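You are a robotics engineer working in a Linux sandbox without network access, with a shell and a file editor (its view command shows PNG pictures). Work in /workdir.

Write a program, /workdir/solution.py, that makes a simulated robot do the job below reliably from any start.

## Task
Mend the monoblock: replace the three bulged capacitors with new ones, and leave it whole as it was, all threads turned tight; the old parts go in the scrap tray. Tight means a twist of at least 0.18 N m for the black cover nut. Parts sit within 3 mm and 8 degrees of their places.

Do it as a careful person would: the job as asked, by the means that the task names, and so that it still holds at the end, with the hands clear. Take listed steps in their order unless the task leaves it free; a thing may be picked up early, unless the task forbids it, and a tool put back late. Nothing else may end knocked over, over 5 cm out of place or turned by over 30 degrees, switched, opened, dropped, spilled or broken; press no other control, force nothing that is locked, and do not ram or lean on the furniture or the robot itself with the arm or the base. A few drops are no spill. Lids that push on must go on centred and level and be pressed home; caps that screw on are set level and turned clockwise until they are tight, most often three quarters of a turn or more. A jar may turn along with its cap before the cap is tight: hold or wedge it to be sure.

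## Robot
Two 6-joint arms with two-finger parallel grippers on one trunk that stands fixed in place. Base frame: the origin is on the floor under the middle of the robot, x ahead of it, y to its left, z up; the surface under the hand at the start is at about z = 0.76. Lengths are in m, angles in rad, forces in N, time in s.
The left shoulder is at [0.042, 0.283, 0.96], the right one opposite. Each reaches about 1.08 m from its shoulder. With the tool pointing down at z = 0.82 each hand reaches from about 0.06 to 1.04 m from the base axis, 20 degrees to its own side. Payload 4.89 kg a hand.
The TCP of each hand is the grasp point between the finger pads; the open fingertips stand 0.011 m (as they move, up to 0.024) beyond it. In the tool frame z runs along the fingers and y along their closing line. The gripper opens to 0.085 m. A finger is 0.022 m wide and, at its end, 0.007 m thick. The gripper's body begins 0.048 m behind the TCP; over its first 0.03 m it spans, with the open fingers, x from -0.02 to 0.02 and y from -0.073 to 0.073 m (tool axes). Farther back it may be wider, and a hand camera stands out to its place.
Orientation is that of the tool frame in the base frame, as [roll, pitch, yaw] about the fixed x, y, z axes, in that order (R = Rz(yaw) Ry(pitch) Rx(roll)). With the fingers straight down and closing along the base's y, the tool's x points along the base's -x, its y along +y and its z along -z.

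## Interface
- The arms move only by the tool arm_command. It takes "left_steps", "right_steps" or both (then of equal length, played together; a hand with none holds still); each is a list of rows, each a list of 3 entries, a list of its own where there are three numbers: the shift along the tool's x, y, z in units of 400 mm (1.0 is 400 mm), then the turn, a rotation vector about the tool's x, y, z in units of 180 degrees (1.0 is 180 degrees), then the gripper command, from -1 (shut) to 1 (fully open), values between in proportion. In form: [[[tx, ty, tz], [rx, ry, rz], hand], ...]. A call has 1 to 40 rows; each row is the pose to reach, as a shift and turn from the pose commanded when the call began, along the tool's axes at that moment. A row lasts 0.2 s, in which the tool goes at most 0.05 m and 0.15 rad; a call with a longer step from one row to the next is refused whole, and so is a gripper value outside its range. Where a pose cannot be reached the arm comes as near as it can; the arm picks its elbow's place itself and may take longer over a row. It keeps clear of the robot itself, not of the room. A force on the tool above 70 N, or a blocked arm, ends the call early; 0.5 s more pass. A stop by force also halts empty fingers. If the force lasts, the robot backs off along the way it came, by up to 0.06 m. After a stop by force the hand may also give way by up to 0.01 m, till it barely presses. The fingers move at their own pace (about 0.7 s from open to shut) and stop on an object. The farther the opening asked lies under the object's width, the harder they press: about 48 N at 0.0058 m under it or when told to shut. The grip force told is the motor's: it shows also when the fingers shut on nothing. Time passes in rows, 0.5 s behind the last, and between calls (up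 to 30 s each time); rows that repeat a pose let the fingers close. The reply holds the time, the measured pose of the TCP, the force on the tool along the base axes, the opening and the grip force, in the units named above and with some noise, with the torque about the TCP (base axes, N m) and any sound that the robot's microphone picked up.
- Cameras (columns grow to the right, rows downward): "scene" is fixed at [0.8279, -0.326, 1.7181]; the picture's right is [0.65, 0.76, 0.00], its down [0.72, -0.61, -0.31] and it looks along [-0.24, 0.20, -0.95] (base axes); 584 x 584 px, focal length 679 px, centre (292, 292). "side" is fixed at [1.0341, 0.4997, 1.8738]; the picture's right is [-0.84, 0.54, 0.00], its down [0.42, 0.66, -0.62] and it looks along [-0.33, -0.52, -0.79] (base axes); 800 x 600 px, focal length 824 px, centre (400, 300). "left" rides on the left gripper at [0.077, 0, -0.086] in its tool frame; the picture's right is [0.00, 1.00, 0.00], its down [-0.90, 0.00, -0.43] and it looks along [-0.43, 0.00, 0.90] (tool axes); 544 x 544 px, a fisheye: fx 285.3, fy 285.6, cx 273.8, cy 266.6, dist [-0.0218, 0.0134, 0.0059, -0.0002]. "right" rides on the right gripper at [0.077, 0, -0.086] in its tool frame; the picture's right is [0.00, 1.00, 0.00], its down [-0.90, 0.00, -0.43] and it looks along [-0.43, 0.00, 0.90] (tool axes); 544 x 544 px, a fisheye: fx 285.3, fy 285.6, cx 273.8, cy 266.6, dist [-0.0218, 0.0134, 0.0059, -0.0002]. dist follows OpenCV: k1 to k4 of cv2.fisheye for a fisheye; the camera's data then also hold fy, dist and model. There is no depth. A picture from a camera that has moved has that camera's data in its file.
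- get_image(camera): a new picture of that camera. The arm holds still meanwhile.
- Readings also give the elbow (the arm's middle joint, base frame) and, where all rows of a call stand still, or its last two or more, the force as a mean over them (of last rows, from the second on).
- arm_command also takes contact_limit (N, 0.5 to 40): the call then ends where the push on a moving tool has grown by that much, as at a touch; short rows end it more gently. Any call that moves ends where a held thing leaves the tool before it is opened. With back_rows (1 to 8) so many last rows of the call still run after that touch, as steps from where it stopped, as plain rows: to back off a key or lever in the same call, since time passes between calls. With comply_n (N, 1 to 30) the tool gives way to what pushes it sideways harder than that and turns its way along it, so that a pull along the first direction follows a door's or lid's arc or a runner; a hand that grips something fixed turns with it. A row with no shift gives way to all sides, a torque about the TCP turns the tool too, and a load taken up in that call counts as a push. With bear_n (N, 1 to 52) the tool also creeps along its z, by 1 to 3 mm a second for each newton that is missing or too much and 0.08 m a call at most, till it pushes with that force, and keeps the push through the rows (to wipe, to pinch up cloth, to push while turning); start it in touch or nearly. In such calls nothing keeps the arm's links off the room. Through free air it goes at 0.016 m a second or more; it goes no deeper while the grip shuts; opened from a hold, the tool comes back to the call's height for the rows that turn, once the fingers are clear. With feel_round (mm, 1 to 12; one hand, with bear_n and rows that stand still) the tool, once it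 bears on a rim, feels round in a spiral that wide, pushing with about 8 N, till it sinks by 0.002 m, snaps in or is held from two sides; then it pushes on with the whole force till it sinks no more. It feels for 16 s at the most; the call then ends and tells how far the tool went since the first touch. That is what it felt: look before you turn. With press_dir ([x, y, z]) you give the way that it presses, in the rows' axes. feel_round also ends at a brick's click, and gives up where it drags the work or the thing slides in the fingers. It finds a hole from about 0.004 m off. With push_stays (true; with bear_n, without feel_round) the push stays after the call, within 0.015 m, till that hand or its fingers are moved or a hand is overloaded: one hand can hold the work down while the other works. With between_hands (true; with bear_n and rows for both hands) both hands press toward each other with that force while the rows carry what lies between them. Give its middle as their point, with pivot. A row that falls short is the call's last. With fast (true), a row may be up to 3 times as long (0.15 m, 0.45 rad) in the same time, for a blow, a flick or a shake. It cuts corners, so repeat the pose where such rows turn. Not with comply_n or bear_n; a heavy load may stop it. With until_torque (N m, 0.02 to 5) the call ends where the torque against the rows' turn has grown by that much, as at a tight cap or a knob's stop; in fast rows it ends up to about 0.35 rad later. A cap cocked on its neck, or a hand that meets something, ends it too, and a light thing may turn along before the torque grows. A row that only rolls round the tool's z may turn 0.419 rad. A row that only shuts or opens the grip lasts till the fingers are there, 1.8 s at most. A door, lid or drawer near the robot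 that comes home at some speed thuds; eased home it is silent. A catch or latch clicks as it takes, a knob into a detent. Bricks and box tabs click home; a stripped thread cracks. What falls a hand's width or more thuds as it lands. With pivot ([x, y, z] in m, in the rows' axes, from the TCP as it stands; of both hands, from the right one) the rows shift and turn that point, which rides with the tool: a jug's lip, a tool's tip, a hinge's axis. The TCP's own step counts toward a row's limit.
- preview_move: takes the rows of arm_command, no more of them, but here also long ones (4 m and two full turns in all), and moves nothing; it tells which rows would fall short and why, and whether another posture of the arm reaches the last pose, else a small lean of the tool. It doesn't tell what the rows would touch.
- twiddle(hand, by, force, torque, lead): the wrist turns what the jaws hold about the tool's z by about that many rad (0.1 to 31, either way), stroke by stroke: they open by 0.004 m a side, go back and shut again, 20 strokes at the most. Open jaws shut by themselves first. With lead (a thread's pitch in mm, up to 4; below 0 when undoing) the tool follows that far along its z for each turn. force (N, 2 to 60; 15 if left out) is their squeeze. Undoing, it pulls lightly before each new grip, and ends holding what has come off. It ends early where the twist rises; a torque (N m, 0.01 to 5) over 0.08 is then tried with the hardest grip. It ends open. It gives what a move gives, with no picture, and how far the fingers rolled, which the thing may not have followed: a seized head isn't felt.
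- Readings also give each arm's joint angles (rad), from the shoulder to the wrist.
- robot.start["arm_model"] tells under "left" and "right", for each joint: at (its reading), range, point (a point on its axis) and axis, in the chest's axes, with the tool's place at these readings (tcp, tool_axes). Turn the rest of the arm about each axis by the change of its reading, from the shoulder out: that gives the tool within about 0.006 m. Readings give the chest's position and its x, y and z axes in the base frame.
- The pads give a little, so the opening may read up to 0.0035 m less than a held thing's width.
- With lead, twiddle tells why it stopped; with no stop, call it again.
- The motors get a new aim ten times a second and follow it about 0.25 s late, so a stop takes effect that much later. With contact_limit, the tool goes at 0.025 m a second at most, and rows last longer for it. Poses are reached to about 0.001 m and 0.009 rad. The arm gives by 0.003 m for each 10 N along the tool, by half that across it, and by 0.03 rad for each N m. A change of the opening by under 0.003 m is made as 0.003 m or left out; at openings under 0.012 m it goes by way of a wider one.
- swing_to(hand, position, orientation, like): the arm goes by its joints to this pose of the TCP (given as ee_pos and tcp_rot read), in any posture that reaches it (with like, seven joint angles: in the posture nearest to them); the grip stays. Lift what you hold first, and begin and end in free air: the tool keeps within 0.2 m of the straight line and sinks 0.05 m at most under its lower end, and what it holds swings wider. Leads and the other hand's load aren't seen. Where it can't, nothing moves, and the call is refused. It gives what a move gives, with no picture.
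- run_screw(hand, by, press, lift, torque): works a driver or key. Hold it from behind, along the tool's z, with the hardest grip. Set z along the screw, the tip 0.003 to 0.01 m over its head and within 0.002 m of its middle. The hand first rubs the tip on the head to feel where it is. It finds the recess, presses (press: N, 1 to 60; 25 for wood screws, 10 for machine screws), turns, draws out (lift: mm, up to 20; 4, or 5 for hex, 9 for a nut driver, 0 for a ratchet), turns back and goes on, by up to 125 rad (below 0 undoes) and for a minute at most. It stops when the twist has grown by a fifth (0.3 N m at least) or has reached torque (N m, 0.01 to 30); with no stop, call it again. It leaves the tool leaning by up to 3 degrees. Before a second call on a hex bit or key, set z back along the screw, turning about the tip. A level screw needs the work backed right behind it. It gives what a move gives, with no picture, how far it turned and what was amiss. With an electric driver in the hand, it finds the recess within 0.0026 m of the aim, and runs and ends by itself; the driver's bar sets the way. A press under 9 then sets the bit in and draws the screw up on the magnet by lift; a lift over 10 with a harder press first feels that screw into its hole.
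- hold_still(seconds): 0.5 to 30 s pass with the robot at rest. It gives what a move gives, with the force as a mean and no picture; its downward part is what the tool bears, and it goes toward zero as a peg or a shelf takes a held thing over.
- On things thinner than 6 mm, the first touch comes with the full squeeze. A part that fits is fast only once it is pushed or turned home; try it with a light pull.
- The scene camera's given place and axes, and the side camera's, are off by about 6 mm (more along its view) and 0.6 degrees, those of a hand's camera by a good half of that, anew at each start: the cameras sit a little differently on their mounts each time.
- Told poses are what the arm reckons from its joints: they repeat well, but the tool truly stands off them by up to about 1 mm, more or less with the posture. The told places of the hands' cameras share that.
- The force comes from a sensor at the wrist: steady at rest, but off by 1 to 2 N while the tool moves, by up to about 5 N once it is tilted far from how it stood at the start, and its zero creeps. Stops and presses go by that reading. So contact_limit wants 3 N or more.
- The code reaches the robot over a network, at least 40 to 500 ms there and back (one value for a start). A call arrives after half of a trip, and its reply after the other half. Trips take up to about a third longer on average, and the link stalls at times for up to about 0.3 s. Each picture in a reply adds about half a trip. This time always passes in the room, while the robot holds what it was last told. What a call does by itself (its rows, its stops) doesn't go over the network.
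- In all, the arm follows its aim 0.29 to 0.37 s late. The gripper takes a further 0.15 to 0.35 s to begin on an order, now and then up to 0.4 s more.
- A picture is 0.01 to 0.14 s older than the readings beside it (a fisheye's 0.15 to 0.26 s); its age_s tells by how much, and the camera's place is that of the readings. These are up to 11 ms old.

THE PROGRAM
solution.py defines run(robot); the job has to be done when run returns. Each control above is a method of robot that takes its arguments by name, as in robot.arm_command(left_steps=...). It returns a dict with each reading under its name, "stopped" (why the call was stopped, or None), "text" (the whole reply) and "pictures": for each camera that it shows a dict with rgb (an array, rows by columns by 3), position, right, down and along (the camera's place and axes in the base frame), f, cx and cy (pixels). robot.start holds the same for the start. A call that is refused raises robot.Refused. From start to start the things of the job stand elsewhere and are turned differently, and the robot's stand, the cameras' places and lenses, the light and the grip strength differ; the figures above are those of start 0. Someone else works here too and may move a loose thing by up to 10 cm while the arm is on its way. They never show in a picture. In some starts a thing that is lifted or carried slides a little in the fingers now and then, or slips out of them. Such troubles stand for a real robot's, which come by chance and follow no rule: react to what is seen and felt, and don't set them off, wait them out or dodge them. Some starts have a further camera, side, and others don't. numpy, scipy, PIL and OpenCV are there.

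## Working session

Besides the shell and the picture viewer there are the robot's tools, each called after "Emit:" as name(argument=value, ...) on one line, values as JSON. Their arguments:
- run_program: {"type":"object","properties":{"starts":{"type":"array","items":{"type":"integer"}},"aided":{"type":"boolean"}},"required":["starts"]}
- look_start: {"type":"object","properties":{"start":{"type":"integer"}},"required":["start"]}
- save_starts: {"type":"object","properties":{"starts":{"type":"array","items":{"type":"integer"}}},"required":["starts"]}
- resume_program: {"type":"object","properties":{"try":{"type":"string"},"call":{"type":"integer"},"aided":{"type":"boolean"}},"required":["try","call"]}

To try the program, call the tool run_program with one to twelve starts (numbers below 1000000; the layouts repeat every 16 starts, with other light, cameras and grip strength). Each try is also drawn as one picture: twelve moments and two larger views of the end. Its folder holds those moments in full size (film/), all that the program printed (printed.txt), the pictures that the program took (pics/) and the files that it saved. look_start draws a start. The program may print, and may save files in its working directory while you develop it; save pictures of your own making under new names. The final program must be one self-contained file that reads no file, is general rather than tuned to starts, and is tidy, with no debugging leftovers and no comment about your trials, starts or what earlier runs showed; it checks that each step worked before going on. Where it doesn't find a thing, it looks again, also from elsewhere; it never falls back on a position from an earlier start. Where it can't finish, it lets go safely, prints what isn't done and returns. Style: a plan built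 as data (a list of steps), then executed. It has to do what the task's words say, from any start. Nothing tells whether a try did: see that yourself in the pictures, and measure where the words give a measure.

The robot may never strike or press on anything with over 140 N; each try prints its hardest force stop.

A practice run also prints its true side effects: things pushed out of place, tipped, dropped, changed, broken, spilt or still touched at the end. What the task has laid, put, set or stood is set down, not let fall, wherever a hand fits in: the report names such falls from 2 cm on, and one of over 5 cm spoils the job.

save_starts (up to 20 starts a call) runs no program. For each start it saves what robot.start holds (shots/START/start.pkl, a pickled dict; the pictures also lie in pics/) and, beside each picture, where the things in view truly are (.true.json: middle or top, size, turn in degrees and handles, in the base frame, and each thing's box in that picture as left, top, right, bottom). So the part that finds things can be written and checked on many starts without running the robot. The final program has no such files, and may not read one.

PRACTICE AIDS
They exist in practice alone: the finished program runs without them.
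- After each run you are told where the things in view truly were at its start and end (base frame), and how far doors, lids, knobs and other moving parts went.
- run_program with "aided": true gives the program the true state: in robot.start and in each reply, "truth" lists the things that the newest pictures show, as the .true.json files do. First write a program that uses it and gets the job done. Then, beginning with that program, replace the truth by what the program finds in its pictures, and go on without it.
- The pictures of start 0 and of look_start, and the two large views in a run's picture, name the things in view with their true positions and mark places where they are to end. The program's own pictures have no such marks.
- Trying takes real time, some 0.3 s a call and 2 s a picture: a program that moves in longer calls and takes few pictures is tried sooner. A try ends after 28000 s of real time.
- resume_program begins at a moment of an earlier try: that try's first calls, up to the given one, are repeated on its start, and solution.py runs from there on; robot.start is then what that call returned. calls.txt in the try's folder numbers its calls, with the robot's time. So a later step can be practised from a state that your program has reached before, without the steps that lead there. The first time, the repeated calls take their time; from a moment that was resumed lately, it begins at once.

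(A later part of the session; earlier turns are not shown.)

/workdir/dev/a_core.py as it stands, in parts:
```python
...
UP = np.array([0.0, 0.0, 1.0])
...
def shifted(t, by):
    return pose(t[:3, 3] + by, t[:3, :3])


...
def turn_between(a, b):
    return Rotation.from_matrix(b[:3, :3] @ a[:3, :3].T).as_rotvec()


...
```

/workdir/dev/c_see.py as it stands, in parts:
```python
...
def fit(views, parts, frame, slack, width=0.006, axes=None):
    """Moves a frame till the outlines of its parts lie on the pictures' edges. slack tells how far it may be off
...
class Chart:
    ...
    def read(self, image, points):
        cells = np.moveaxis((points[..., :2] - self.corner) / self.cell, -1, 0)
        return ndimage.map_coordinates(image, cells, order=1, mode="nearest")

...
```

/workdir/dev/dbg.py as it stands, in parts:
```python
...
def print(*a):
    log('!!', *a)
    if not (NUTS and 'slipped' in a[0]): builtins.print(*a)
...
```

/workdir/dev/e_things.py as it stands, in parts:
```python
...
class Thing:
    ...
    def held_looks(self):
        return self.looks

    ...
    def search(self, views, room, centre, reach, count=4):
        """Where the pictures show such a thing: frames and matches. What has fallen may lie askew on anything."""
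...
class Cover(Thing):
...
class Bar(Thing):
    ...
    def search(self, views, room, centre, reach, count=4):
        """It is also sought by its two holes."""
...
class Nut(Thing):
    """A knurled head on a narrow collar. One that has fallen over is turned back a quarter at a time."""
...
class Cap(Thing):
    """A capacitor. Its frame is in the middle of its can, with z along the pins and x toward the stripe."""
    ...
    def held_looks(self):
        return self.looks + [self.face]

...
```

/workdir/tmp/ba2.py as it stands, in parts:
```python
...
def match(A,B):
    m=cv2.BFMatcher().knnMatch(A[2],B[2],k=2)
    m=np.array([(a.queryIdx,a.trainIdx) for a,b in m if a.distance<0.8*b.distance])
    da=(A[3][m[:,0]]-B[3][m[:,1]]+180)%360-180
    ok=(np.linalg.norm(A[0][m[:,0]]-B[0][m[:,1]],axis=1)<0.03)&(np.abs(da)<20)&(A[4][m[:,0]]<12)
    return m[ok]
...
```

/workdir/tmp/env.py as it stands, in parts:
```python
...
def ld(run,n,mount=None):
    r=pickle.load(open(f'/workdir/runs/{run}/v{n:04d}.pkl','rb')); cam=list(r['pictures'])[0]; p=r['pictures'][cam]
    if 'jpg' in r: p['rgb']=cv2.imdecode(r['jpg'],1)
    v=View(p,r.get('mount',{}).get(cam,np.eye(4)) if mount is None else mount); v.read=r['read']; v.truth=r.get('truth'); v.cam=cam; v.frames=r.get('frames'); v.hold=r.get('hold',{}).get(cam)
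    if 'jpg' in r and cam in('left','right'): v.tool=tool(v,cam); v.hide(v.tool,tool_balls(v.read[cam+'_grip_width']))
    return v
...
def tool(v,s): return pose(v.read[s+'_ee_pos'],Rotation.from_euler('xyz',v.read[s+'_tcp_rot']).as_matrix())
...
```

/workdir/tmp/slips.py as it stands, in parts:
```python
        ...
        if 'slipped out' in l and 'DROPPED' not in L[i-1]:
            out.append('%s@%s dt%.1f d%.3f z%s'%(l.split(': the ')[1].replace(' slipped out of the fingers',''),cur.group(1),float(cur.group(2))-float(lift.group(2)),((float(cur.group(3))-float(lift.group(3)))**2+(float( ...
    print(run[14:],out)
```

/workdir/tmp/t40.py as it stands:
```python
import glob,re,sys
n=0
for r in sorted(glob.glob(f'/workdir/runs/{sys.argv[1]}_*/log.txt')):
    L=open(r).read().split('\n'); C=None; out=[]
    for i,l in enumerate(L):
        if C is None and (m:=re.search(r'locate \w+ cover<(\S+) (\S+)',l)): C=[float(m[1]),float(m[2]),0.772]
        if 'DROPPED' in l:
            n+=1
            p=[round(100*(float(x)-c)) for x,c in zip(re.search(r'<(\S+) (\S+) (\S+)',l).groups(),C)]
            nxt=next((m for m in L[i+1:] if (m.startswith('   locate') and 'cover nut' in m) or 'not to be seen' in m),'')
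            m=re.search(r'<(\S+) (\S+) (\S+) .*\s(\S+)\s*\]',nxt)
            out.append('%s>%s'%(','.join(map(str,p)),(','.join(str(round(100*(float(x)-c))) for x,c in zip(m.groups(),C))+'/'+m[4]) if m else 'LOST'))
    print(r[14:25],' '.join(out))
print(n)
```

View /workdir/tmp/a.jpg

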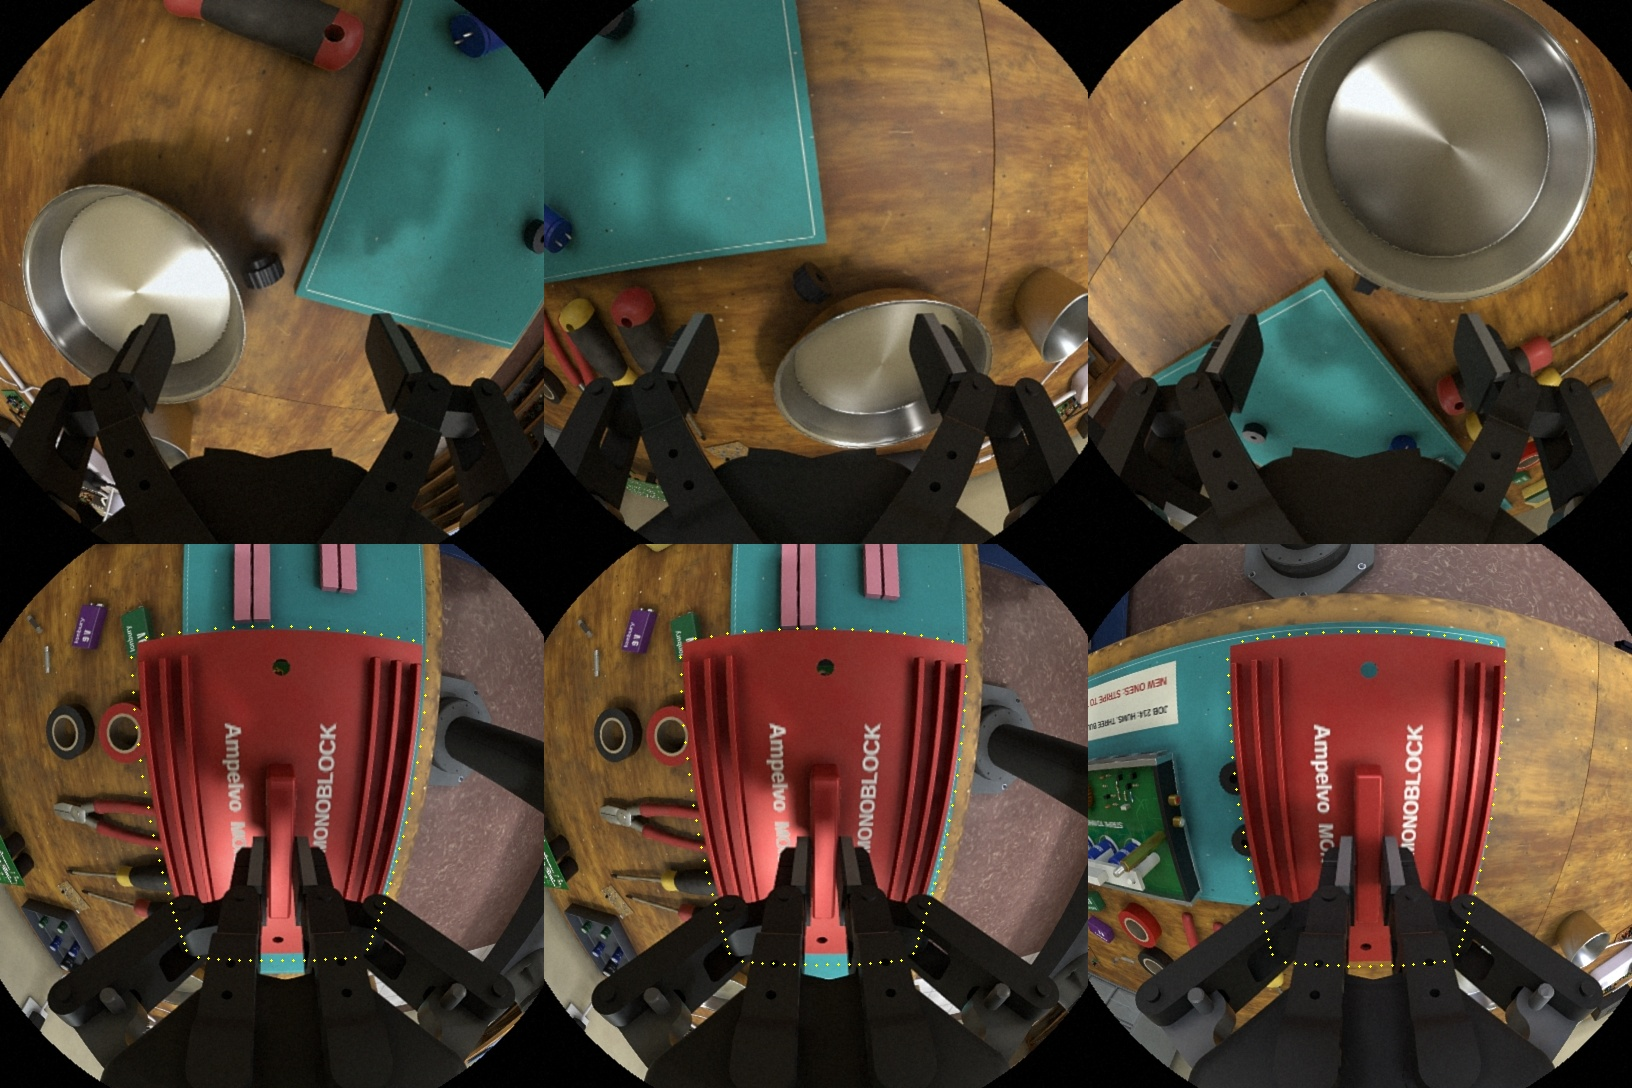

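```bash
cd /workdir; cat tmp/slips.py | head -20; for r in 027 028 029 030 031 034; do for d in runs/${r}_*; do grep -H -B1 'slipped' $d/log.txt | sed -E 's/runs\/([0-9]+_start[0-9]+)\/log.txt[-:]/\1 /' | grep -v '^--' | sed -E 's/F .* w / w /; s/the held thing left.*//; s/slipped out of the fingers//' | paste - - | sed -E 's/ +/ /g' | cut -c1-210; done; done; grep -H slipped runs/032_*/printed.txt
```

```text
import re,glob,sys
for run in sorted(sum([glob.glob('/workdir/runs/%s_start*'%r) for r in sys.argv[1:]],[])):
    L=open(run+'/log.txt').read().split('\n'); out=[]; lift=None
    for i,l in enumerate(L):
        m=re.match(r'\s+\[(\d+)\] ([\d.]+) [LR] n\d+ (\S+) (\S+) (\S+)',l)
        if m:
            cur=m
            if "'contact_limit': 15" in l or "'contact_limit': 40" in l: lift=m
        if 'slipped out' in l and 'DROPPED' not in L[i-1]:
            out.append('%s@%s dt%.1f d%.3f z%s'%(l.split(': the ')[1].replace(' slipped out of the fingers',''),cur.group(1),float(cur.group(2))-float(lift.group(2)),((float(cur.group(3))-float(lift.group(3)))**2+(float(cur.group(4))-float(lift.group(4)))**2)**.5,cur.group(5)))
    print(run[14:],out)
027_start41 [668] 1444.9 L n30 0.5795 0.0663 0.8917 y-0.716 w 0.0168 0.0 ['heard: thud', 'stopped in row 7 (left hand): 	027_start41 !! screw a cover nut tight: the cover nut 
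027_start46 [707] 1336.9 R n25 0.7868 -0.2302 0.8387 y-1.884 w 0.0181 0.1 ['stopped in row 23 (right hand): 	027_start46 !! fit a new capacitor: the new capacitor 
027_start46 [760] 1435.0 R n20 0.6989 -0.2092 0.8311 y-1.810 w 0.0181 0.0 ['stopped in row 4 (right hand): 	027_start46 !! fit a new capacitor: the new capacitor 
027_start47 [85] 172.8 R n14 0.7377 -0.0929 0.8994 y-3.036 w 0.0173 0.0 ['stopped in row 1 (right hand): 	027_start47 !! unscrew a cover nut: the cover nut 
028_start46 [469] 913.2 R n19 0.7994 -0.2245 0.8396 y-2.091 w 0.0181 0.0 ['stopped in row 19 (right hand): 	028_start46 !! fit a new capacitor: the new capacitor 
029_start59 [235] 528.2 R n17 0.8877 -0.1101 0.8997 y1.564 w 0.0 28.0 {'contact_limit': 15} ['stopped in row 7 (right hand): 	029_start59 !! lift off the cover: the cover 
030_start54 [333] 602.6 R n17 0.7460 -0.2805 0.9070 y0.732 w 0.0175 0.1 ['heard: thud', 'stopped in row 10 (right hand): 	030_start54 !! pull a bulged capacitor and scrap it: the bulged capacitor 
030_start55 [347] 642.4 R n24 0.8237 -0.1671 0.8354 y-0.251 w 0.0175 0.0 ['stopped in row 15 (right hand): 	030_start55 !! fit a new capacitor: the new capacitor 
030_start55 [684] 1232.2 L n23 0.7772 0.0968 0.8986 y1.130 w 0.0172 0.1 ['heard: thud', 'stopped in row 13 (left hand): 	030_start55 !! screw a cover nut tight: the cover nut 
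030_start60 [279] 624.2 R n20 0.8140 -0.0223 0.9049 y2.319 w 0.0175 0.2 ['stopped in row 4 (right hand): 	030_start60 !! pull a bulged capacitor and scrap it: the bulged capacitor 
030_start60 [688] 1507.3 L n17 0.7594 0.2594 0.9096 y0.006 w 0.0 34.6 {'contact_limit': 15} ['stopped in row 17 (left hand): 	030_start60 !! put the cover back: the cover 
030_start61 [356] 787.4 R n15 0.8102 0.0303 0.8500 y1.034 w 0.0159 0.1 ['stopped in row 15 (right hand): 	030_start61 !! fit a new capacitor: the new capacitor 
031_start62 [580] 1082.3 R n28 0.7695 -0.2237 0.8376 y-1.348 w 0.0181 0.2 ['stopped in row 22 (right hand): 	031_start62 !! fit a new capacitor: the new capacitor 
031_start64 [141] 289.9 L n3 0.7377 0.0727 0.8944 y2.325 w 0.0168 0.1 {'contact_limit': 15} ['stopped in row 3 (left hand): 	031_start64 !! unscrew a cover nut: the cover nut 
031_start64 [649] 1239.5 L n17 0.7168 0.2202 0.8717 y0.006 w 0.0 35.7 {'contact_limit': 15} ['stopped in row 7 (left hand): 	031_start64 !! put the cover back: the cover 
031_start64 [706] 1339.6 L n5 0.6256 0.1025 0.8172 y0.266 w 0.0171 0.1 {'contact_limit': 15} ['stopped in row 5 (left hand): 	031_start64 !! screw a cover nut tight: the cover nut 
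031_start68 [647] 1220.7 L n27 0.7219 0.1182 0.8906 y-0.456 w 0.0128 0.1 ['stopped in row 5 (left hand): 	031_start68 !! screw a cover nut tight: the cover nut 
034_start72 [536] 914.2 R n18 0.7335 -0.2226 0.8428 y2.302 w 0.0157 0.0 ['stopped in row 7 (right hand): 	034_start72 !! fit a new capacitor: the new capacitor 
034_start79 [140] 276.8 L n13 0.7006 0.2551 0.9050 y2.938 w 0.0168 0.0 ['heard: thud', 'stopped in row 8 (left hand): 	034_start79 !! unscrew a cover nut: the cover nut 
runs/032_start105/printed.txt:screw a cover nut tight: the cover nut slipped out of the fingers
runs/032_start105/printed.txt:screw a cover nut tight: the cover nut slipped out of the fingers
runs/032_start109/printed.txt:fit a new capacitor: the new capacitor slipped out of the fingers
```

```bash
cd /workdir; sed -n 60,228p dev/b_hand.py
```

```text
# ---------------------------------------------------------------- arms

class Link:
    """The line to the robot; keeps the newest readings."""

    def __init__(self, robot):
        self.robot, self.last = robot, robot.start

    def call(self, name, **arguments):
        try:
            reply = getattr(self.robot, name)(**arguments)
        except self.robot.Refused as refusal:
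            raise Trouble(f"the robot refused {name}: {refusal}") from refusal
        if "t" in reply:
            self.last = reply
        return reply


class Hand:
    """One arm with its gripper and camera."""

    def __init__(self, link, side):
        self.link, self.side = link, side
        self.chain = Chain(link.robot.start, side)
        self.aim = self.now
        self.opening = min(self.width, 0.085)
        self.mount = np.eye(4)
        self.camera = inverse(self.now) @ View(link.robot.start["pictures"][side]).told
        self.held, self.hold, self.held_width = None, np.eye(4), 0.0
        self.unladen = self.push

    def reading(self, name):
        return np.array(self.link.last[f"{self.side}_{name}"], float)

    @property
    def now(self):
        return pose(self.reading("ee_pos"), Rotation.from_euler("xyz", self.reading("tcp_rot")).as_matrix())

    @property
    def width(self):
        return float(self.reading("grip_width"))

    @property
    def push(self):
        """The upward force on the tool."""
        return float(self.reading("force")[2])

    @property
    def twist(self):
        return float(self.reading("ft_torque")[2])

    def facing(self, point):
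        """The yaw at which the camera is between the shoulder and a point."""
        return float(bearing(point - self.chain.base))

    def reaches(self, point):
        return np.linalg.norm((point - self.chain.base)[:2]) < 0.93

    def load_balls(self):
        if not self.held:
            return np.zeros((0, 4))
        balls = self.held.balls()
        return np.c_[carry(self.hold, balls[:, :3]), balls[:, 3]]

    def load_above(self, frame):
        return (self.now @ self.hold)[2, 3] - frame[2, 3]

    def balls(self, *openings):
        """Balls in the tool frame that wrap what the gripper holds, and itself: as it is, or at these openings."""
        openings = openings if openings and not self.held else [self.width]
        return np.vstack([*map(tool_balls, openings), self.load_balls()])

    def sweep(self):
        """The same for the fingers' whole way to the opening asked."""
        return self.balls(*np.linspace(self.width, self.opening, int(abs(self.opening - self.width) / 0.018 + 1.85)))

    def heard(self, sound):
        return any(sound in line for line in self.link.last["text"].splitlines() if "heard" in line)

    def play(self, poses, **options):
        """Runs through the poses. Returns why it stopped early, or None."""
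        grip = float(np.clip(self.opening / 0.085 * 2 - 1, -1, 1))
        for first in range(0, len(poses), 40):
            part, back = poses[first:first + 40], inverse(self.aim)
            steps = [back @ t for t in part]
            rows = [[(s[:3, 3] / 0.4).tolist(), (Rotation.from_matrix(s[:3, :3]).as_rotvec() / np.pi).tolist(), grip]
                    for s in steps]
            reply = self.link.call("arm_command", **{f"{self.side}_steps": rows}, **options)
            stopped = reply["stopped"] or ("out of reach" if "out of reach" in reply["text"] else None)
            self.aim = part[-1]
            if stopped or "bear_n" in options:
                same_axes = np.allclose(steps[-1][:3, :3], np.eye(3), atol=1e-6) and "measured one" not in reply["text"]
                self.aim = pose(self.now[:3, 3], (self.aim if same_axes else self.now)[:3, :3])
            if self.held and (self.width < self.held_width - 0.004 or "left the tool" in reply["text"]):
                lost, self.held = self.held, None
                lost.drop(self.now @ self.hold)
                raise Trouble(f"the {lost.name} slipped out of the fingers")
            if stopped:
                return stopped
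        return None

    def slide(self, target, step=0.04, rest=0, **options):
        return self.play(straight(self.aim, target, step) + [target] * rest, **options)

    def shift(self, by, step=0.04, rest=0, **options):
        return self.slide(shifted(self.aim, by), step, rest, **options)

    def feel(self, by, step=0.002, limit=4.0):
        """Shifts slowly till it touches something; tells whether it did."""
        return self.shift(by, step, contact_limit=limit) is not None

    def feel_round(self, force, width):
        """Bears on a rim, feels round for the hole, and pushes down into it."""
        self.play([self.aim] * 3, bear_n=force, feel_round=width, press_dir=(-self.aim[2, :3]).tolist())

    def settle(self, target, point=(0, 0, 0), within=0.0003):
        """In free air: brings a point of the tool to where it is at the target pose."""
        for _ in range(3):
            if np.linalg.norm(turn_between(self.now, self.aim)) > 0.014:
                self.aim = self.now
            elif np.linalg.norm(miss := carry(target, point) - carry(self.now, point)) < within:
                return
            else:
                self.aim = shifted(target, -miss)
            self.slide(target, rest=1)

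    def relax(self):
        """Takes the strain off the arm."""
        self.slide(pose(self.now[:3, 3], self.aim[:3, :3]))

    def press(self, force):
        """Feels its way down and bears on what it meets."""
        self.unladen = self.push
        if not self.feel(-UP * 0.022):
            raise Trouble("the fingers found nothing to bear on")
        for _ in range(8):
            if (lack := force - (self.push - self.unladen)) < 4:
                return
            self.shift(-UP * lack / 3500, 0.003, rest=1)
        raise Trouble("what the fingers bear on gives way")

    def holds_fast(self):
        """A light pull at what the fingers grip, till that resists or comes along."""
        start, height = self.aim, self.now[2, 3]
        for pull in (0.0025, 0.004, 0.0055):
            self.slide(shifted(start, UP * (height + pull - start[2, 3])), rest=2)
            if self.push < self.unladen - 3:
                break
            if self.now[2, 3] - height > 0.001:
                return False
        self.slide(start)
        return True

    def grip(self, opening):
        self.opening = opening
        self.play([self.aim])

    def pinch(self, width):
        """Grips hard; tells whether something of that width is between the fingers."""
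        self.grip(width - 0.007 if width > 0.015 else 0.0)
        return abs(self.width - width + 0.0005) < 0.0028

    def look(self):
        view = View(self.link.call("get_image", camera=self.side)["pictures"][self.side], self.mount)
        view.tool = view.told @ inverse(self.camera)
        view.hide(view.tool, tool_balls(self.width))
        return view
```

```bash
cd /workdir; python3 tmp/t40.py 033; sed -n 120,160p dev/dbg.py
```

```text
033_start80 -4,16,1>5,16,0/1. 3,16,1>5,16,0/1. 0,8,11>-3,27,1/-0.02 -1,1,12>-1,4,9/0.01 -4,16,2>-5,16,1/0.06 -3,12,12>-3,14,0/1. -4,16,2>-4,16,0/1. -1,-3,11>-2,2,8/1.
033_start81 2,16,4>2,16,0/1. -1,20,2>-1,20,0/1. 0,9,10>LOST
033_start82 -8,16,7>-8,16,0/1. -3,16,0>-1,16,0/1. 0,8,11>0,8,8/1. -3,0,11>-4,3,8/0.75 -8,16,9>-8,16,0/1. -9,17,2>-5,19,0/1. -8,16,4>-8,16,0/1. -5,8,11>-6,11,0/1.
033_start83 -4,16,2>-3,16,1/-0.01 1,16,2>4,17,1/-0.99 0,11,10>-1,13,0/1. -1,1,11>-2,3,8/1. -4,16,0>-5,18,0/1. -4,14,11>-5,16,0/1. -4,16,7>-4,16,0/1. -3,8,11>-2,12,1/-1.
033_start87 -8,16,2>-8,16,0/1. -3,16,0>-1,16,0/1. 0,8,11>0,8,8/1. -2,-3,12>-2,0,7/1. -8,16,1>-7,14,0/1. -4,5,11>-5,6,8/1. -8,15,1>-6,14,0/1. -5,9,11>-7,13,0/1.
033_start89 -4,16,2>-4,16,0/1. 1,16,10>1,13,0/1. 1,13,9>1,13,0/1. -3,7,11>-4,13,1/-1. -4,16,12>-3,9,8/1. -4,15,12>-4,17,0/1. -4,16,12>-3,12,0/1. -4,16,0>0,16,0/1.
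033_start91 -6,16,4>-6,16,0/1. -9,20,0>-10,14,0/1. -6,12,10>-9,13,0/1. -1,-3,11>-2,1,8/1. -6,16,2>-6,19,1/-1. -5,21,2>-5,23,0/1. -6,16,2>-6,16,0/1. -4,7,11>-4,16,0/1.
033_start92 -4,16,12>-2,9,8/1. 1,16,8>1,16,0/1. 1,15,8>1,15,0/1. -3,12,12>-4,14,0/1. -4,16,1>-5,18,0/1. -3,6,11>LOST
033_start94 -4,16,7>-4,16,0/1. 1,18,2>1,18,0/1. 0,12,9>0,13,0/1. -2,4,12>-3,7,8/1. -4,16,2>-5,13,1/-0.99 -4,22,0>-4,22,0/1. -4,16,12>-3,9,8/1. -3,10,11>-4,14,0/1.
033_start95 -7,25,2>-7,25,0/1. -4,29,0>-4,29,0/1. -2,16,7>-2,19,0/1. -2,3,12>0,6,9/-0.99 -7,25,2>-7,25,0/1. -3,5,11>-4,13,1/-1. -7,25,0>-11,13,0/1. -5,2,12>-11,3,0/1.
73
def flip_test(job):
    global DROP
    keep, DROP = DROP, 0
    for k, nut in enumerate(job.nuts):
        try:
            for quarter in range(k + 1):
                job.locate(job.nearest(nut.middle()), nut)
                g, c = nut.grasps()
                sel = (np.abs(c - 0.6) < 1e-6) if quarter == 0 else c == 3
                way = job.choose([job.nearest(nut.middle())], nut, g[sel], c[sel]); job.pick(nut, *way); hand = way[0]
                frames = job.room.free_spots(nut.balls()[:, :3], 'black', np.arange(4) * QUARTER, 0.025)
                rest = on_its_side(0.012, 0, hand.hold) @ pose(-UP * Nut.HEAD) if quarter == 0 else pose(-UP * 0.0048) @ Nut.FLIP
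                ok = job.set_down(hand, frames @ rest, np.linalg.norm(frames[:, :3, 3] - hand.now[:3, 3], axis=1))
                log('!! FLIPPED', k, quarter, ok, show(nut)); nut.fallen = True
        except Trouble as e: log('!! flip test', e); job.let_go()
        nut.drop(shifted(nut.frame, UP * 0.05))
        log('!! RIGHTED', _carry_out(job, 'right', job.clear_away, nut), show(nut))
    DROP = keep
_lift = Worker.lift
FUSE = [None]; DICE = [None]; DROPS = {}
def _lift2(self, hand, thing, *a, **k):
    if DICE[0] is None: DICE[0] = np.random.default_rng(int(abs(hand.link.robot.start['left_joint angles'][1]) * 1e4) + int(thing.frame[0, 3] * 1e5))
    FUSE[0] = int(DICE[0].integers(8, 24)) + max(0, 0 if thing.name != 'cover' else int(DICE[0].integers(0, 14))) if DICE[0].random() < DROP * (0 if NUTS else 0.5) ** DROPS.get(thing.name, 0) else None
    return _lift(self, hand, thing, *a, **k)
Worker.lift = _lift2
_release = Worker.release
def _release2(self, *a):
    FUSE[0] = None
    return _release(self, *a)
Worker.release = _release2
def _dropping(self, name, **a):
    key = 'left_steps' if 'left_steps' in a else 'right_steps'
    hand = JOB[0] and getattr(JOB[0], key[:-6])
    if name == 'arm_command' and FUSE[0] is not None and hand.held:
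        rows = a[key]
        if FUSE[0] >= len(rows) or 'bear_n' in a or a.get('contact_limit') == 40: FUSE[0] = max(FUSE[0] - len(rows), 0)
        else:
            k, FUSE[0] = FUSE[0], None; DROPS[hand.held.name] = DROPS.get(hand.held.name, 0) + 1
            wide = (hand.held_width + 0.012) / 0.085 * 2 - 1
            rows = rows[:k] + [[r[0], r[1], wide] for r in rows[k:k + 3]]
            _logged(self, name, **{key: rows})
```

```bash
cd /workdir; sed -n 95,191p dev/a_core.py
```

```text
def turn_between(a, b):
    return Rotation.from_matrix(b[:3, :3] @ a[:3, :3].T).as_rotvec()


def fingers_down(yaw=0.0, tilt=0.0, cant=0.0):
    """Tool axes. At yaw 0 the camera is on the robot's side; a tilt above 0 leans the wrist away from the
    camera's side, about the closing line; cant leans the closing line itself."""
    return spin(UP * yaw) @ np.diag([-1.0, 1.0, -1.0]) @ spin([cant, 0, 0]) @ spin([0, tilt, 0])


def grid(*axes):
    return np.stack(np.meshgrid(*axes, indexing="ij"), -1).reshape(-1, len(axes)).astype(float)


def spread(frames, places):
    """Each of the frames shifted to each of the places."""
    frames = np.tile(frames, (len(places), 1, 1, 1))
    frames[..., :3, 3] += places[:, None]
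    return frames.reshape(-1, 4, 4)


def straight(a, b, step=0.045, turn_step=0.14):
    """Poses along the straight way from a to b, without a."""
    shift, turn = b[:3, 3] - a[:3, 3], turn_between(a, b)
    n = int(max(1, np.ceil(np.linalg.norm(shift) / step - 1e-6), np.ceil(np.linalg.norm(turn) / turn_step - 1e-6)))
    return [pose(a[:3, 3] + shift * k / n, spin(turn * k / n) @ a[:3, :3]) for k in range(1, n + 1)]


class Chain:
    """Closed-form kinematics of one arm, with the lengths taken from the robot's own model."""

    def __init__(self, start, side):
        model = start["arm_model"][side]
        point, axis = np.array(model["point"]), np.array(model["axis"])
        across = axis[1]
        self.sign = float(np.sign(axis[0, 2]))
        self.base = point[0] + start["chest position"]
        self.upper = np.linalg.norm(np.cross(point[3] - point[1], across))
        self.fore = np.linalg.norm(np.cross(point[4] - point[3], across))
        self.aside = (point[6] - point[0]) @ across
        self.wrist = abs((point[6] - point[5]) @ axis[5])
        self.hand = (model["tcp"] - point[5]) @ np.array(model["tool_axes"])[2]
        self.limits = np.delete(np.array(model["range"]), 2, 0)

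    def joints(self, t):
        """Joint angles for tool poses (..., 4, 4), and the reach to spare in m (below 0: not reached)."""
        t = np.asarray(t)
        x, z = t[..., :3, 0], t[..., :3, 2]
        centre = t[..., :3, 3] - self.hand * z - self.base
        far = np.maximum(np.hypot(centre[..., 0], centre[..., 1]), 0.2)
        azimuth = bearing(centre) - np.arcsin(self.aside / far)
        out, across = heading(azimuth), heading(azimuth + QUARTER)
        bend = np.arcsin(np.clip(-self.sign * (z * across).sum(-1), -1, 1))
        pitch = np.arctan2(-(z * out).sum(-1), -z[..., 2])
        r = np.sqrt(far ** 2 - self.aside ** 2) - self.wrist * np.cos(pitch)
        h = centre[..., 2] + self.wrist * np.sin(pitch)
        span = np.hypot(r, h)
        elbow = np.arccos(np.clip((span ** 2 - self.upper ** 2 - self.fore ** 2) / (2 * self.upper * self.fore), -1, 1))
        lift = np.arctan2(r, h) - np.arctan2(self.fore * np.sin(elbow), self.upper + self.fore * np.cos(elbow))
        x0 = UP * np.sin(pitch)[..., None] - out * np.cos(pitch)[..., None]
        roll = np.arctan2((x * np.cross(z, x0)).sum(-1), (x * x0).sum(-1))
        q = np.stack([self.sign * azimuth, lift, elbow, lift + elbow - pitch, bend + QUARTER, self.sign * roll], -1)
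        inside = ((q > self.limits[:, 0] + 0.03) & (q < self.limits[:, 1] - 0.03)).all(-1) & (np.abs(bend) < 1.25)
        spare = self.upper + self.fore - span
        return q, np.where(inside, spare, np.minimum(spare, -0.01))

    def links(self, q):
        """The tool's axes, and the places of the elbow, two wrist joints and wrist centre, for joint angles."""
        turn, lift, elbow, wrist, bend, roll = np.moveaxis(q, -1, 0)[..., None]
        out, across = heading(self.sign * turn[..., 0]), heading(self.sign * turn[..., 0] + QUARTER)
        pitch = lift + elbow - wrist
        middle = self.base + self.upper * (out * np.sin(lift) + UP * np.cos(lift))
        first = middle + self.fore * (out * np.sin(lift + elbow) + UP * np.cos(lift + elbow))
        second = first + self.aside * across
        x0 = UP * np.sin(pitch) - out * np.cos(pitch)
        z = self.sign * across * np.cos(bend) - (UP * np.cos(pitch) + out * np.sin(pitch)) * np.sin(bend)
        x = x0 * np.cos(roll) + np.cross(z, x0) * np.sin(self.sign * roll)
        return np.stack([x, np.cross(z, x), z], -1), np.stack([middle, first, second, second - self.wrist * x0], -2)

    def within_reach(self, t, spare=0.005):
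        """The pose, drawn toward the shoulder as far as it takes."""
        for _ in range(3):
            lack = spare - self.joints(t)[1]
            if lack > 0:
                t = shifted(t, unit((self.base - t[:3, 3] + self.hand * t[:3, 2]) * [1, 1, 0]) * lack)
        return t

    def swing(self, a, b, step=0.045):
        """Poses from a to b, without a: the TCP goes straight, the wrist joints turn evenly."""
        qa, qb = self.joints(a)[0], self.joints(b)[0]
        fine = self.links(qa + (qb - qa) * np.linspace(0, 1, 17)[:, None])[0]
        turn = Rotation.from_matrix(fine[1:] @ fine[:-1].transpose(0, 2, 1)).magnitude().max() * 16
        n = int(np.ceil(max(np.linalg.norm(b[:3, 3] - a[:3, 3]) / step, turn / 0.135)))
        share = np.arange(1, n)[:, None] / max(n, 1)
        places = a[:3, 3] + (b[:3, 3] - a[:3, 3]) * share
        return [pose(p, r) for p, r in zip(places, self.links(qa + (qb - qa) * share)[0])] + [b]
```

```bash
cd /workdir; cat > tmp/t44.py <<'E'
exec(open('/workdir/tmp/env.py').read())
import re,collections
TH={'cover':Cover(),'cover nut':Nut(),'hold-down bar':Bar(),'new capacitor':Cap('blue'),'bulged capacitor':Cap('brown')}
cnt=collections.Counter()
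for r in sorted(sum([glob.glob(f'/workdir/runs/{k}_*/log.txt') for k in ('027','028','029','030','031','034')],[])):
    L=open(r).read().split('\n'); run=r.split('/')[3]
    for i,l in enumerate(L):
        if m:=re.match(r'   hold (.*) match (\S+)',l):
            if m[1] not in ('cover','hold-down bar'): continue
            n=int(re.search(r'\[(\d+)\] pic',L[i-1])[1])
            try: v=ld(run,n)
            except FileNotFoundError: continue
            th=TH[m[1]]; slack=(0.003, 0.0004, 0.0015, 0.003, 0.04, 0.003); f0=v.tool@v.hold[1]; cnt[m[1]]+=1
            res=[fit([v],th.held_looks(),shifted(f0,-UP*s),slack,0.006,v.tool[:3,:3]) for s in (0,0.005,0.01)]
            if max(x[1] for x in res)>res[0][1]+0.05 or res[0][1]<0.65:
                low=next((q for q in L[i:i+14] if q.startswith('   lower')),'')[-9:]
                print(run,n,m[1],' | '.join('%.2f %s %.1f'%(mm,np.round(1000*(f-f0)[:3,3]@v.tool[:3,:3],1)[[0,2]],np.degrees(turn_between(f0,f)@v.tool[:3,1])) for f,mm in res),low)
print(cnt)
E
python3 tmp/t44.py
```

```text
027_start33 601 hold-down bar 0.60 [ 0.8 -0.3] 1.0 | 0.42 [0.7 4.3] 1.9 | 0.16 [-0.8  9.9] 0.4 > 0.0010 
027_start36 632 hold-down bar 0.58 [-0.3 -0.2] 0.7 | 0.41 [-0.2  4.9] 0.0 | 0.34 [-0.4  9.8] 0.5 > 0.0003 
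027_start41 605 hold-down bar 0.57 [-0.5 -0. ] 0.0 | 0.49 [-0.4  4.9] 0.1 | 0.40 [-0.3  9.9] 0.2 > 0.0027 
027_start46 1030 hold-down bar 0.61 [-0.1 -0.3] 0.6 | 0.38 [0.2 4.7] 0.7 | 0.20 [0.4 9.8] 0.5 > 0.0002 
028_start39 596 hold-down bar 0.59 [-0.  -0.2] 0.6 | 0.41 [0.  4.8] 0.5 | 0.32 [-0.   9.8] 0.8  -0.0001 
028_start42 570 hold-down bar 0.59 [ 0.3 -0.2] 0.5 | 0.46 [-0.1  4.4] 1.4 | 0.26 [-0.7  9.9] 0.5 > 0.0001 
028_start43 769 hold-down bar 0.62 [-0.9 -0.2] 0.6 | 0.41 [-1.1  4.9] 0.4 | 0.35 [-1.3  9.8] 0.8 > 0.0066 
028_start43 778 hold-down bar 0.62 [ 0.  -0.1] 0.3 | 0.49 [-0.2  4.5] 1.4 | 0.34 [-0.4  9.8] 0.6  -0.0002 
028_start45 604 hold-down bar 0.58 [-0.1 -0.3] 0.6 | 0.41 [0.2 4.8] 0.5 | 0.31 [0.3 9.8] 0.5 > 0.0014 
028_start46 670 hold-down bar 0.64 [ 0.4 -0.4] 0.7 | 0.40 [0.6 4.5] 1.0 | 0.22 [0.8 9.9] 0.3  -0.0001 
028_start46 707 cover 0.45 [-2.   1.5] -2.7 | 0.86 [-0.   5.6] 0.3 | 0.80 [0.3 6.4] 0.7 > 0.0101 
028_start46 716 cover 0.55 [-0.2  1. ] 0.4 | 0.86 [1.2 4. ] 2.6 | 0.41 [2.8 7.2] 4.6 > 0.0083 
028_start50 611 hold-down bar 0.60 [-0.1 -0.1] 0.6 | 0.39 [-0.1  4.9] 0.3 | 0.31 [-0.2  9.8] 0.7 > 0.0001 
029_start38 624 hold-down bar 0.56 [-0.2 -0.2] 0.7 | 0.37 [-0.2  4.8] 0.7 | 0.21 [-0.3  9.9] 0.4 > 0.0053 
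029_start38 633 hold-down bar 0.60 [-0.1 -0.3] 0.7 | 0.42 [-0.1  4.6] 0.9 | 0.22 [-0.2  9.8] 0.6  -0.0004 
029_start43 253 hold-down bar 0.56 [-0.6 -0.1] 0.0 | 0.42 [-1.   5.3] -0.5 | 0.38 [-1.2 10.1] 0.0 > 0.0006 
029_start43 1245 hold-down bar 0.37 [1.2 0.1] 0.1 | 0.36 [0.7 4.9] -2.2 | 0.36 [0.7 9.9] -0.6 > 0.0001 
029_start44 173 cover 0.70 [0.1 0.7] -0.3 | 0.79 [1.  3.1] 0.7 | 0.38 [2.5 8.9] 1.0  -0.0006 
029_start44 634 hold-down bar 0.62 [ 0.  -0.1] 0.3 | 0.43 [0.1 4.9] 0.3 | 0.36 [0.2 9.8] 0.6  -0.0004 
029_start49 572 hold-down bar 0.64 [ 0.2 -0.3] 0.9 | 0.44 [0.  4.3] 2.1 | 0.31 [0.  9.7] 0.7  -0.0001 
029_start51 694 cover 0.41 [-1.8  1.3] -3.1 | 0.87 [0.4 6.6] -0.1 | 0.82 [0.8 7.4] 0.4 > 0.0096 
029_start51 703 cover 0.49 [-0.3  0.7] -1.0 | 0.83 [1.8 5.3] 2.1 | 0.79 [2.2 6.2] 2.5 > 0.0097 
029_start51 713 cover 0.56 [-2.1  1.1] -1.7 | 0.88 [-0.7  4.4] 0.5 | 0.48 [1.2 9.1] 3.1 > 0.0051 
029_start59 718 hold-down bar 0.55 [-0.3 -0.1] 0.2 | 0.44 [-0.3  5. ] 0.0 | 0.39 [-0.2  9.8] 0.5  -0.0005 
030_start43 645 hold-down bar 0.62 [-0.1 -0.1] 0.4 | 0.49 [-0.3  4.4] 1.7 | 0.23 [-1.4  9.7] 1.0 > 0.0082 
030_start54 624 hold-down bar 0.60 [-0.1 -0.1] 0.3 | 0.42 [-0.3  4.6] 1.1 | 0.23 [-0.5  9.8] 0.5 > 0.0016 
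030_start54 654 cover 0.44 [-2.5  1.3] -2.7 | 0.81 [-0.5  5.7] 0.1 | 0.61 [0.5 7.6] 1.4 > 0.0089 
030_start54 663 cover 0.50 [-0.4  0.8] -0.4 | 0.83 [1.3 4.4] 2.1 | 0.46 [1.3 9.8] 0.5 > 0.0089 
030_start54 670 cover 0.52 [-1.1  1.1] 0.4 | 0.61 [-0.5  5.2] 0.3 | 0.57 [0.7 8.3] 1.9 > 0.0013 
030_start55 620 hold-down bar 0.64 [ 0.  -0.2] 0.6 | 0.47 [-0.1  4.5] 1.5 | 0.23 [-0.2  9.9] 0.2 > 0.0003 
030_start56 650 hold-down bar 0.61 [ 0.  -0.3] 0.9 | 0.39 [0.1 4.6] 0.8 | 0.29 [0.1 9.8] 0.4 > 0.0004 
030_start60 661 hold-down bar 0.60 [ 0.7 -0.2] 0.6 | 0.43 [0.8 4.9] 0.2 | 0.39 [0.8 9.9] 0.4  -0.0001 
030_start61 685 hold-down bar 0.64 [-0.1 -0.1] 0.3 | 0.51 [-0.1  4.4] 1.7 | 0.26 [-0.   9.9] 0.2 > 0.0007 
030_start75 800 hold-down bar 0.52 [-0.5  0.3] 0.4 | 0.32 [-0.8  4.9] 0.9 | 0.29 [-1.   9.6] 1.1  -0.0001 
031_start62 673 hold-down bar 0.62 [-0.6 -0.5] 1.1 | 0.38 [-0.5  4.9] 0.3 | 0.36 [-0.4  9.8] 0.4 > 0.0009 
031_start65 633 hold-down bar 0.64 [ 0.2 -0.2] 0.5 | 0.41 [0.3 4.6] 0.8 | 0.35 [0.3 9.8] 0.8 > 0.0009 
031_start66 678 cover 0.82 [-0.3  2. ] -0.1 | 0.85 [0.2 3. ] 0.6 | 0.92 [1.1 8.3] 0.6 > 0.0011 
034_start105 601 hold-down bar 0.65 [ 0.3 -0.1] 0.5 | 0.50 [0.3 4.7] 0.7 | 0.40 [0.3 9.5] 1.1 > 0.0001 
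034_start105 633 cover 0.45 [-2.   1.2] -2.8 | 0.88 [0.1 6.3] 0.1 | 0.85 [0.5 7.2] 0.5 > 0.0102 
034_start105 642 cover 0.50 [-0.7  0.7] -1.2 | 0.84 [1.6 5.5] 2.3 | 0.78 [2.  6.5] 2.7 > 0.0110 
034_start105 652 cover 0.45 [-1.4  0.8] -1.4 | 0.77 [0.3 4.9] 1.2 | 0.47 [1.8 9.3] 2.9 > 0.0157 
034_start105 662 cover 0.81 [-0.5  2.4] 0.3 | 0.95 [0.1 3.7] 1.3 | 0.62 [1.1 8.8] 1.5 > 0.0023 
034_start72 623 hold-down bar 0.64 [ 0.6 -0.3] 0.8 | 0.47 [0.6 4.5] 1.2 | 0.22 [0.7 9.9] 0.1 > 0.0003 
034_start84 660 hold-down bar 0.59 [-0.3 -0.2] 0.2 | 0.42 [-0.4  4.8] 0.4 | 0.36 [-0.5  9.8] 0.7 > 0.0006 
Counter({'cover': 123, 'hold-down bar': 118})
```

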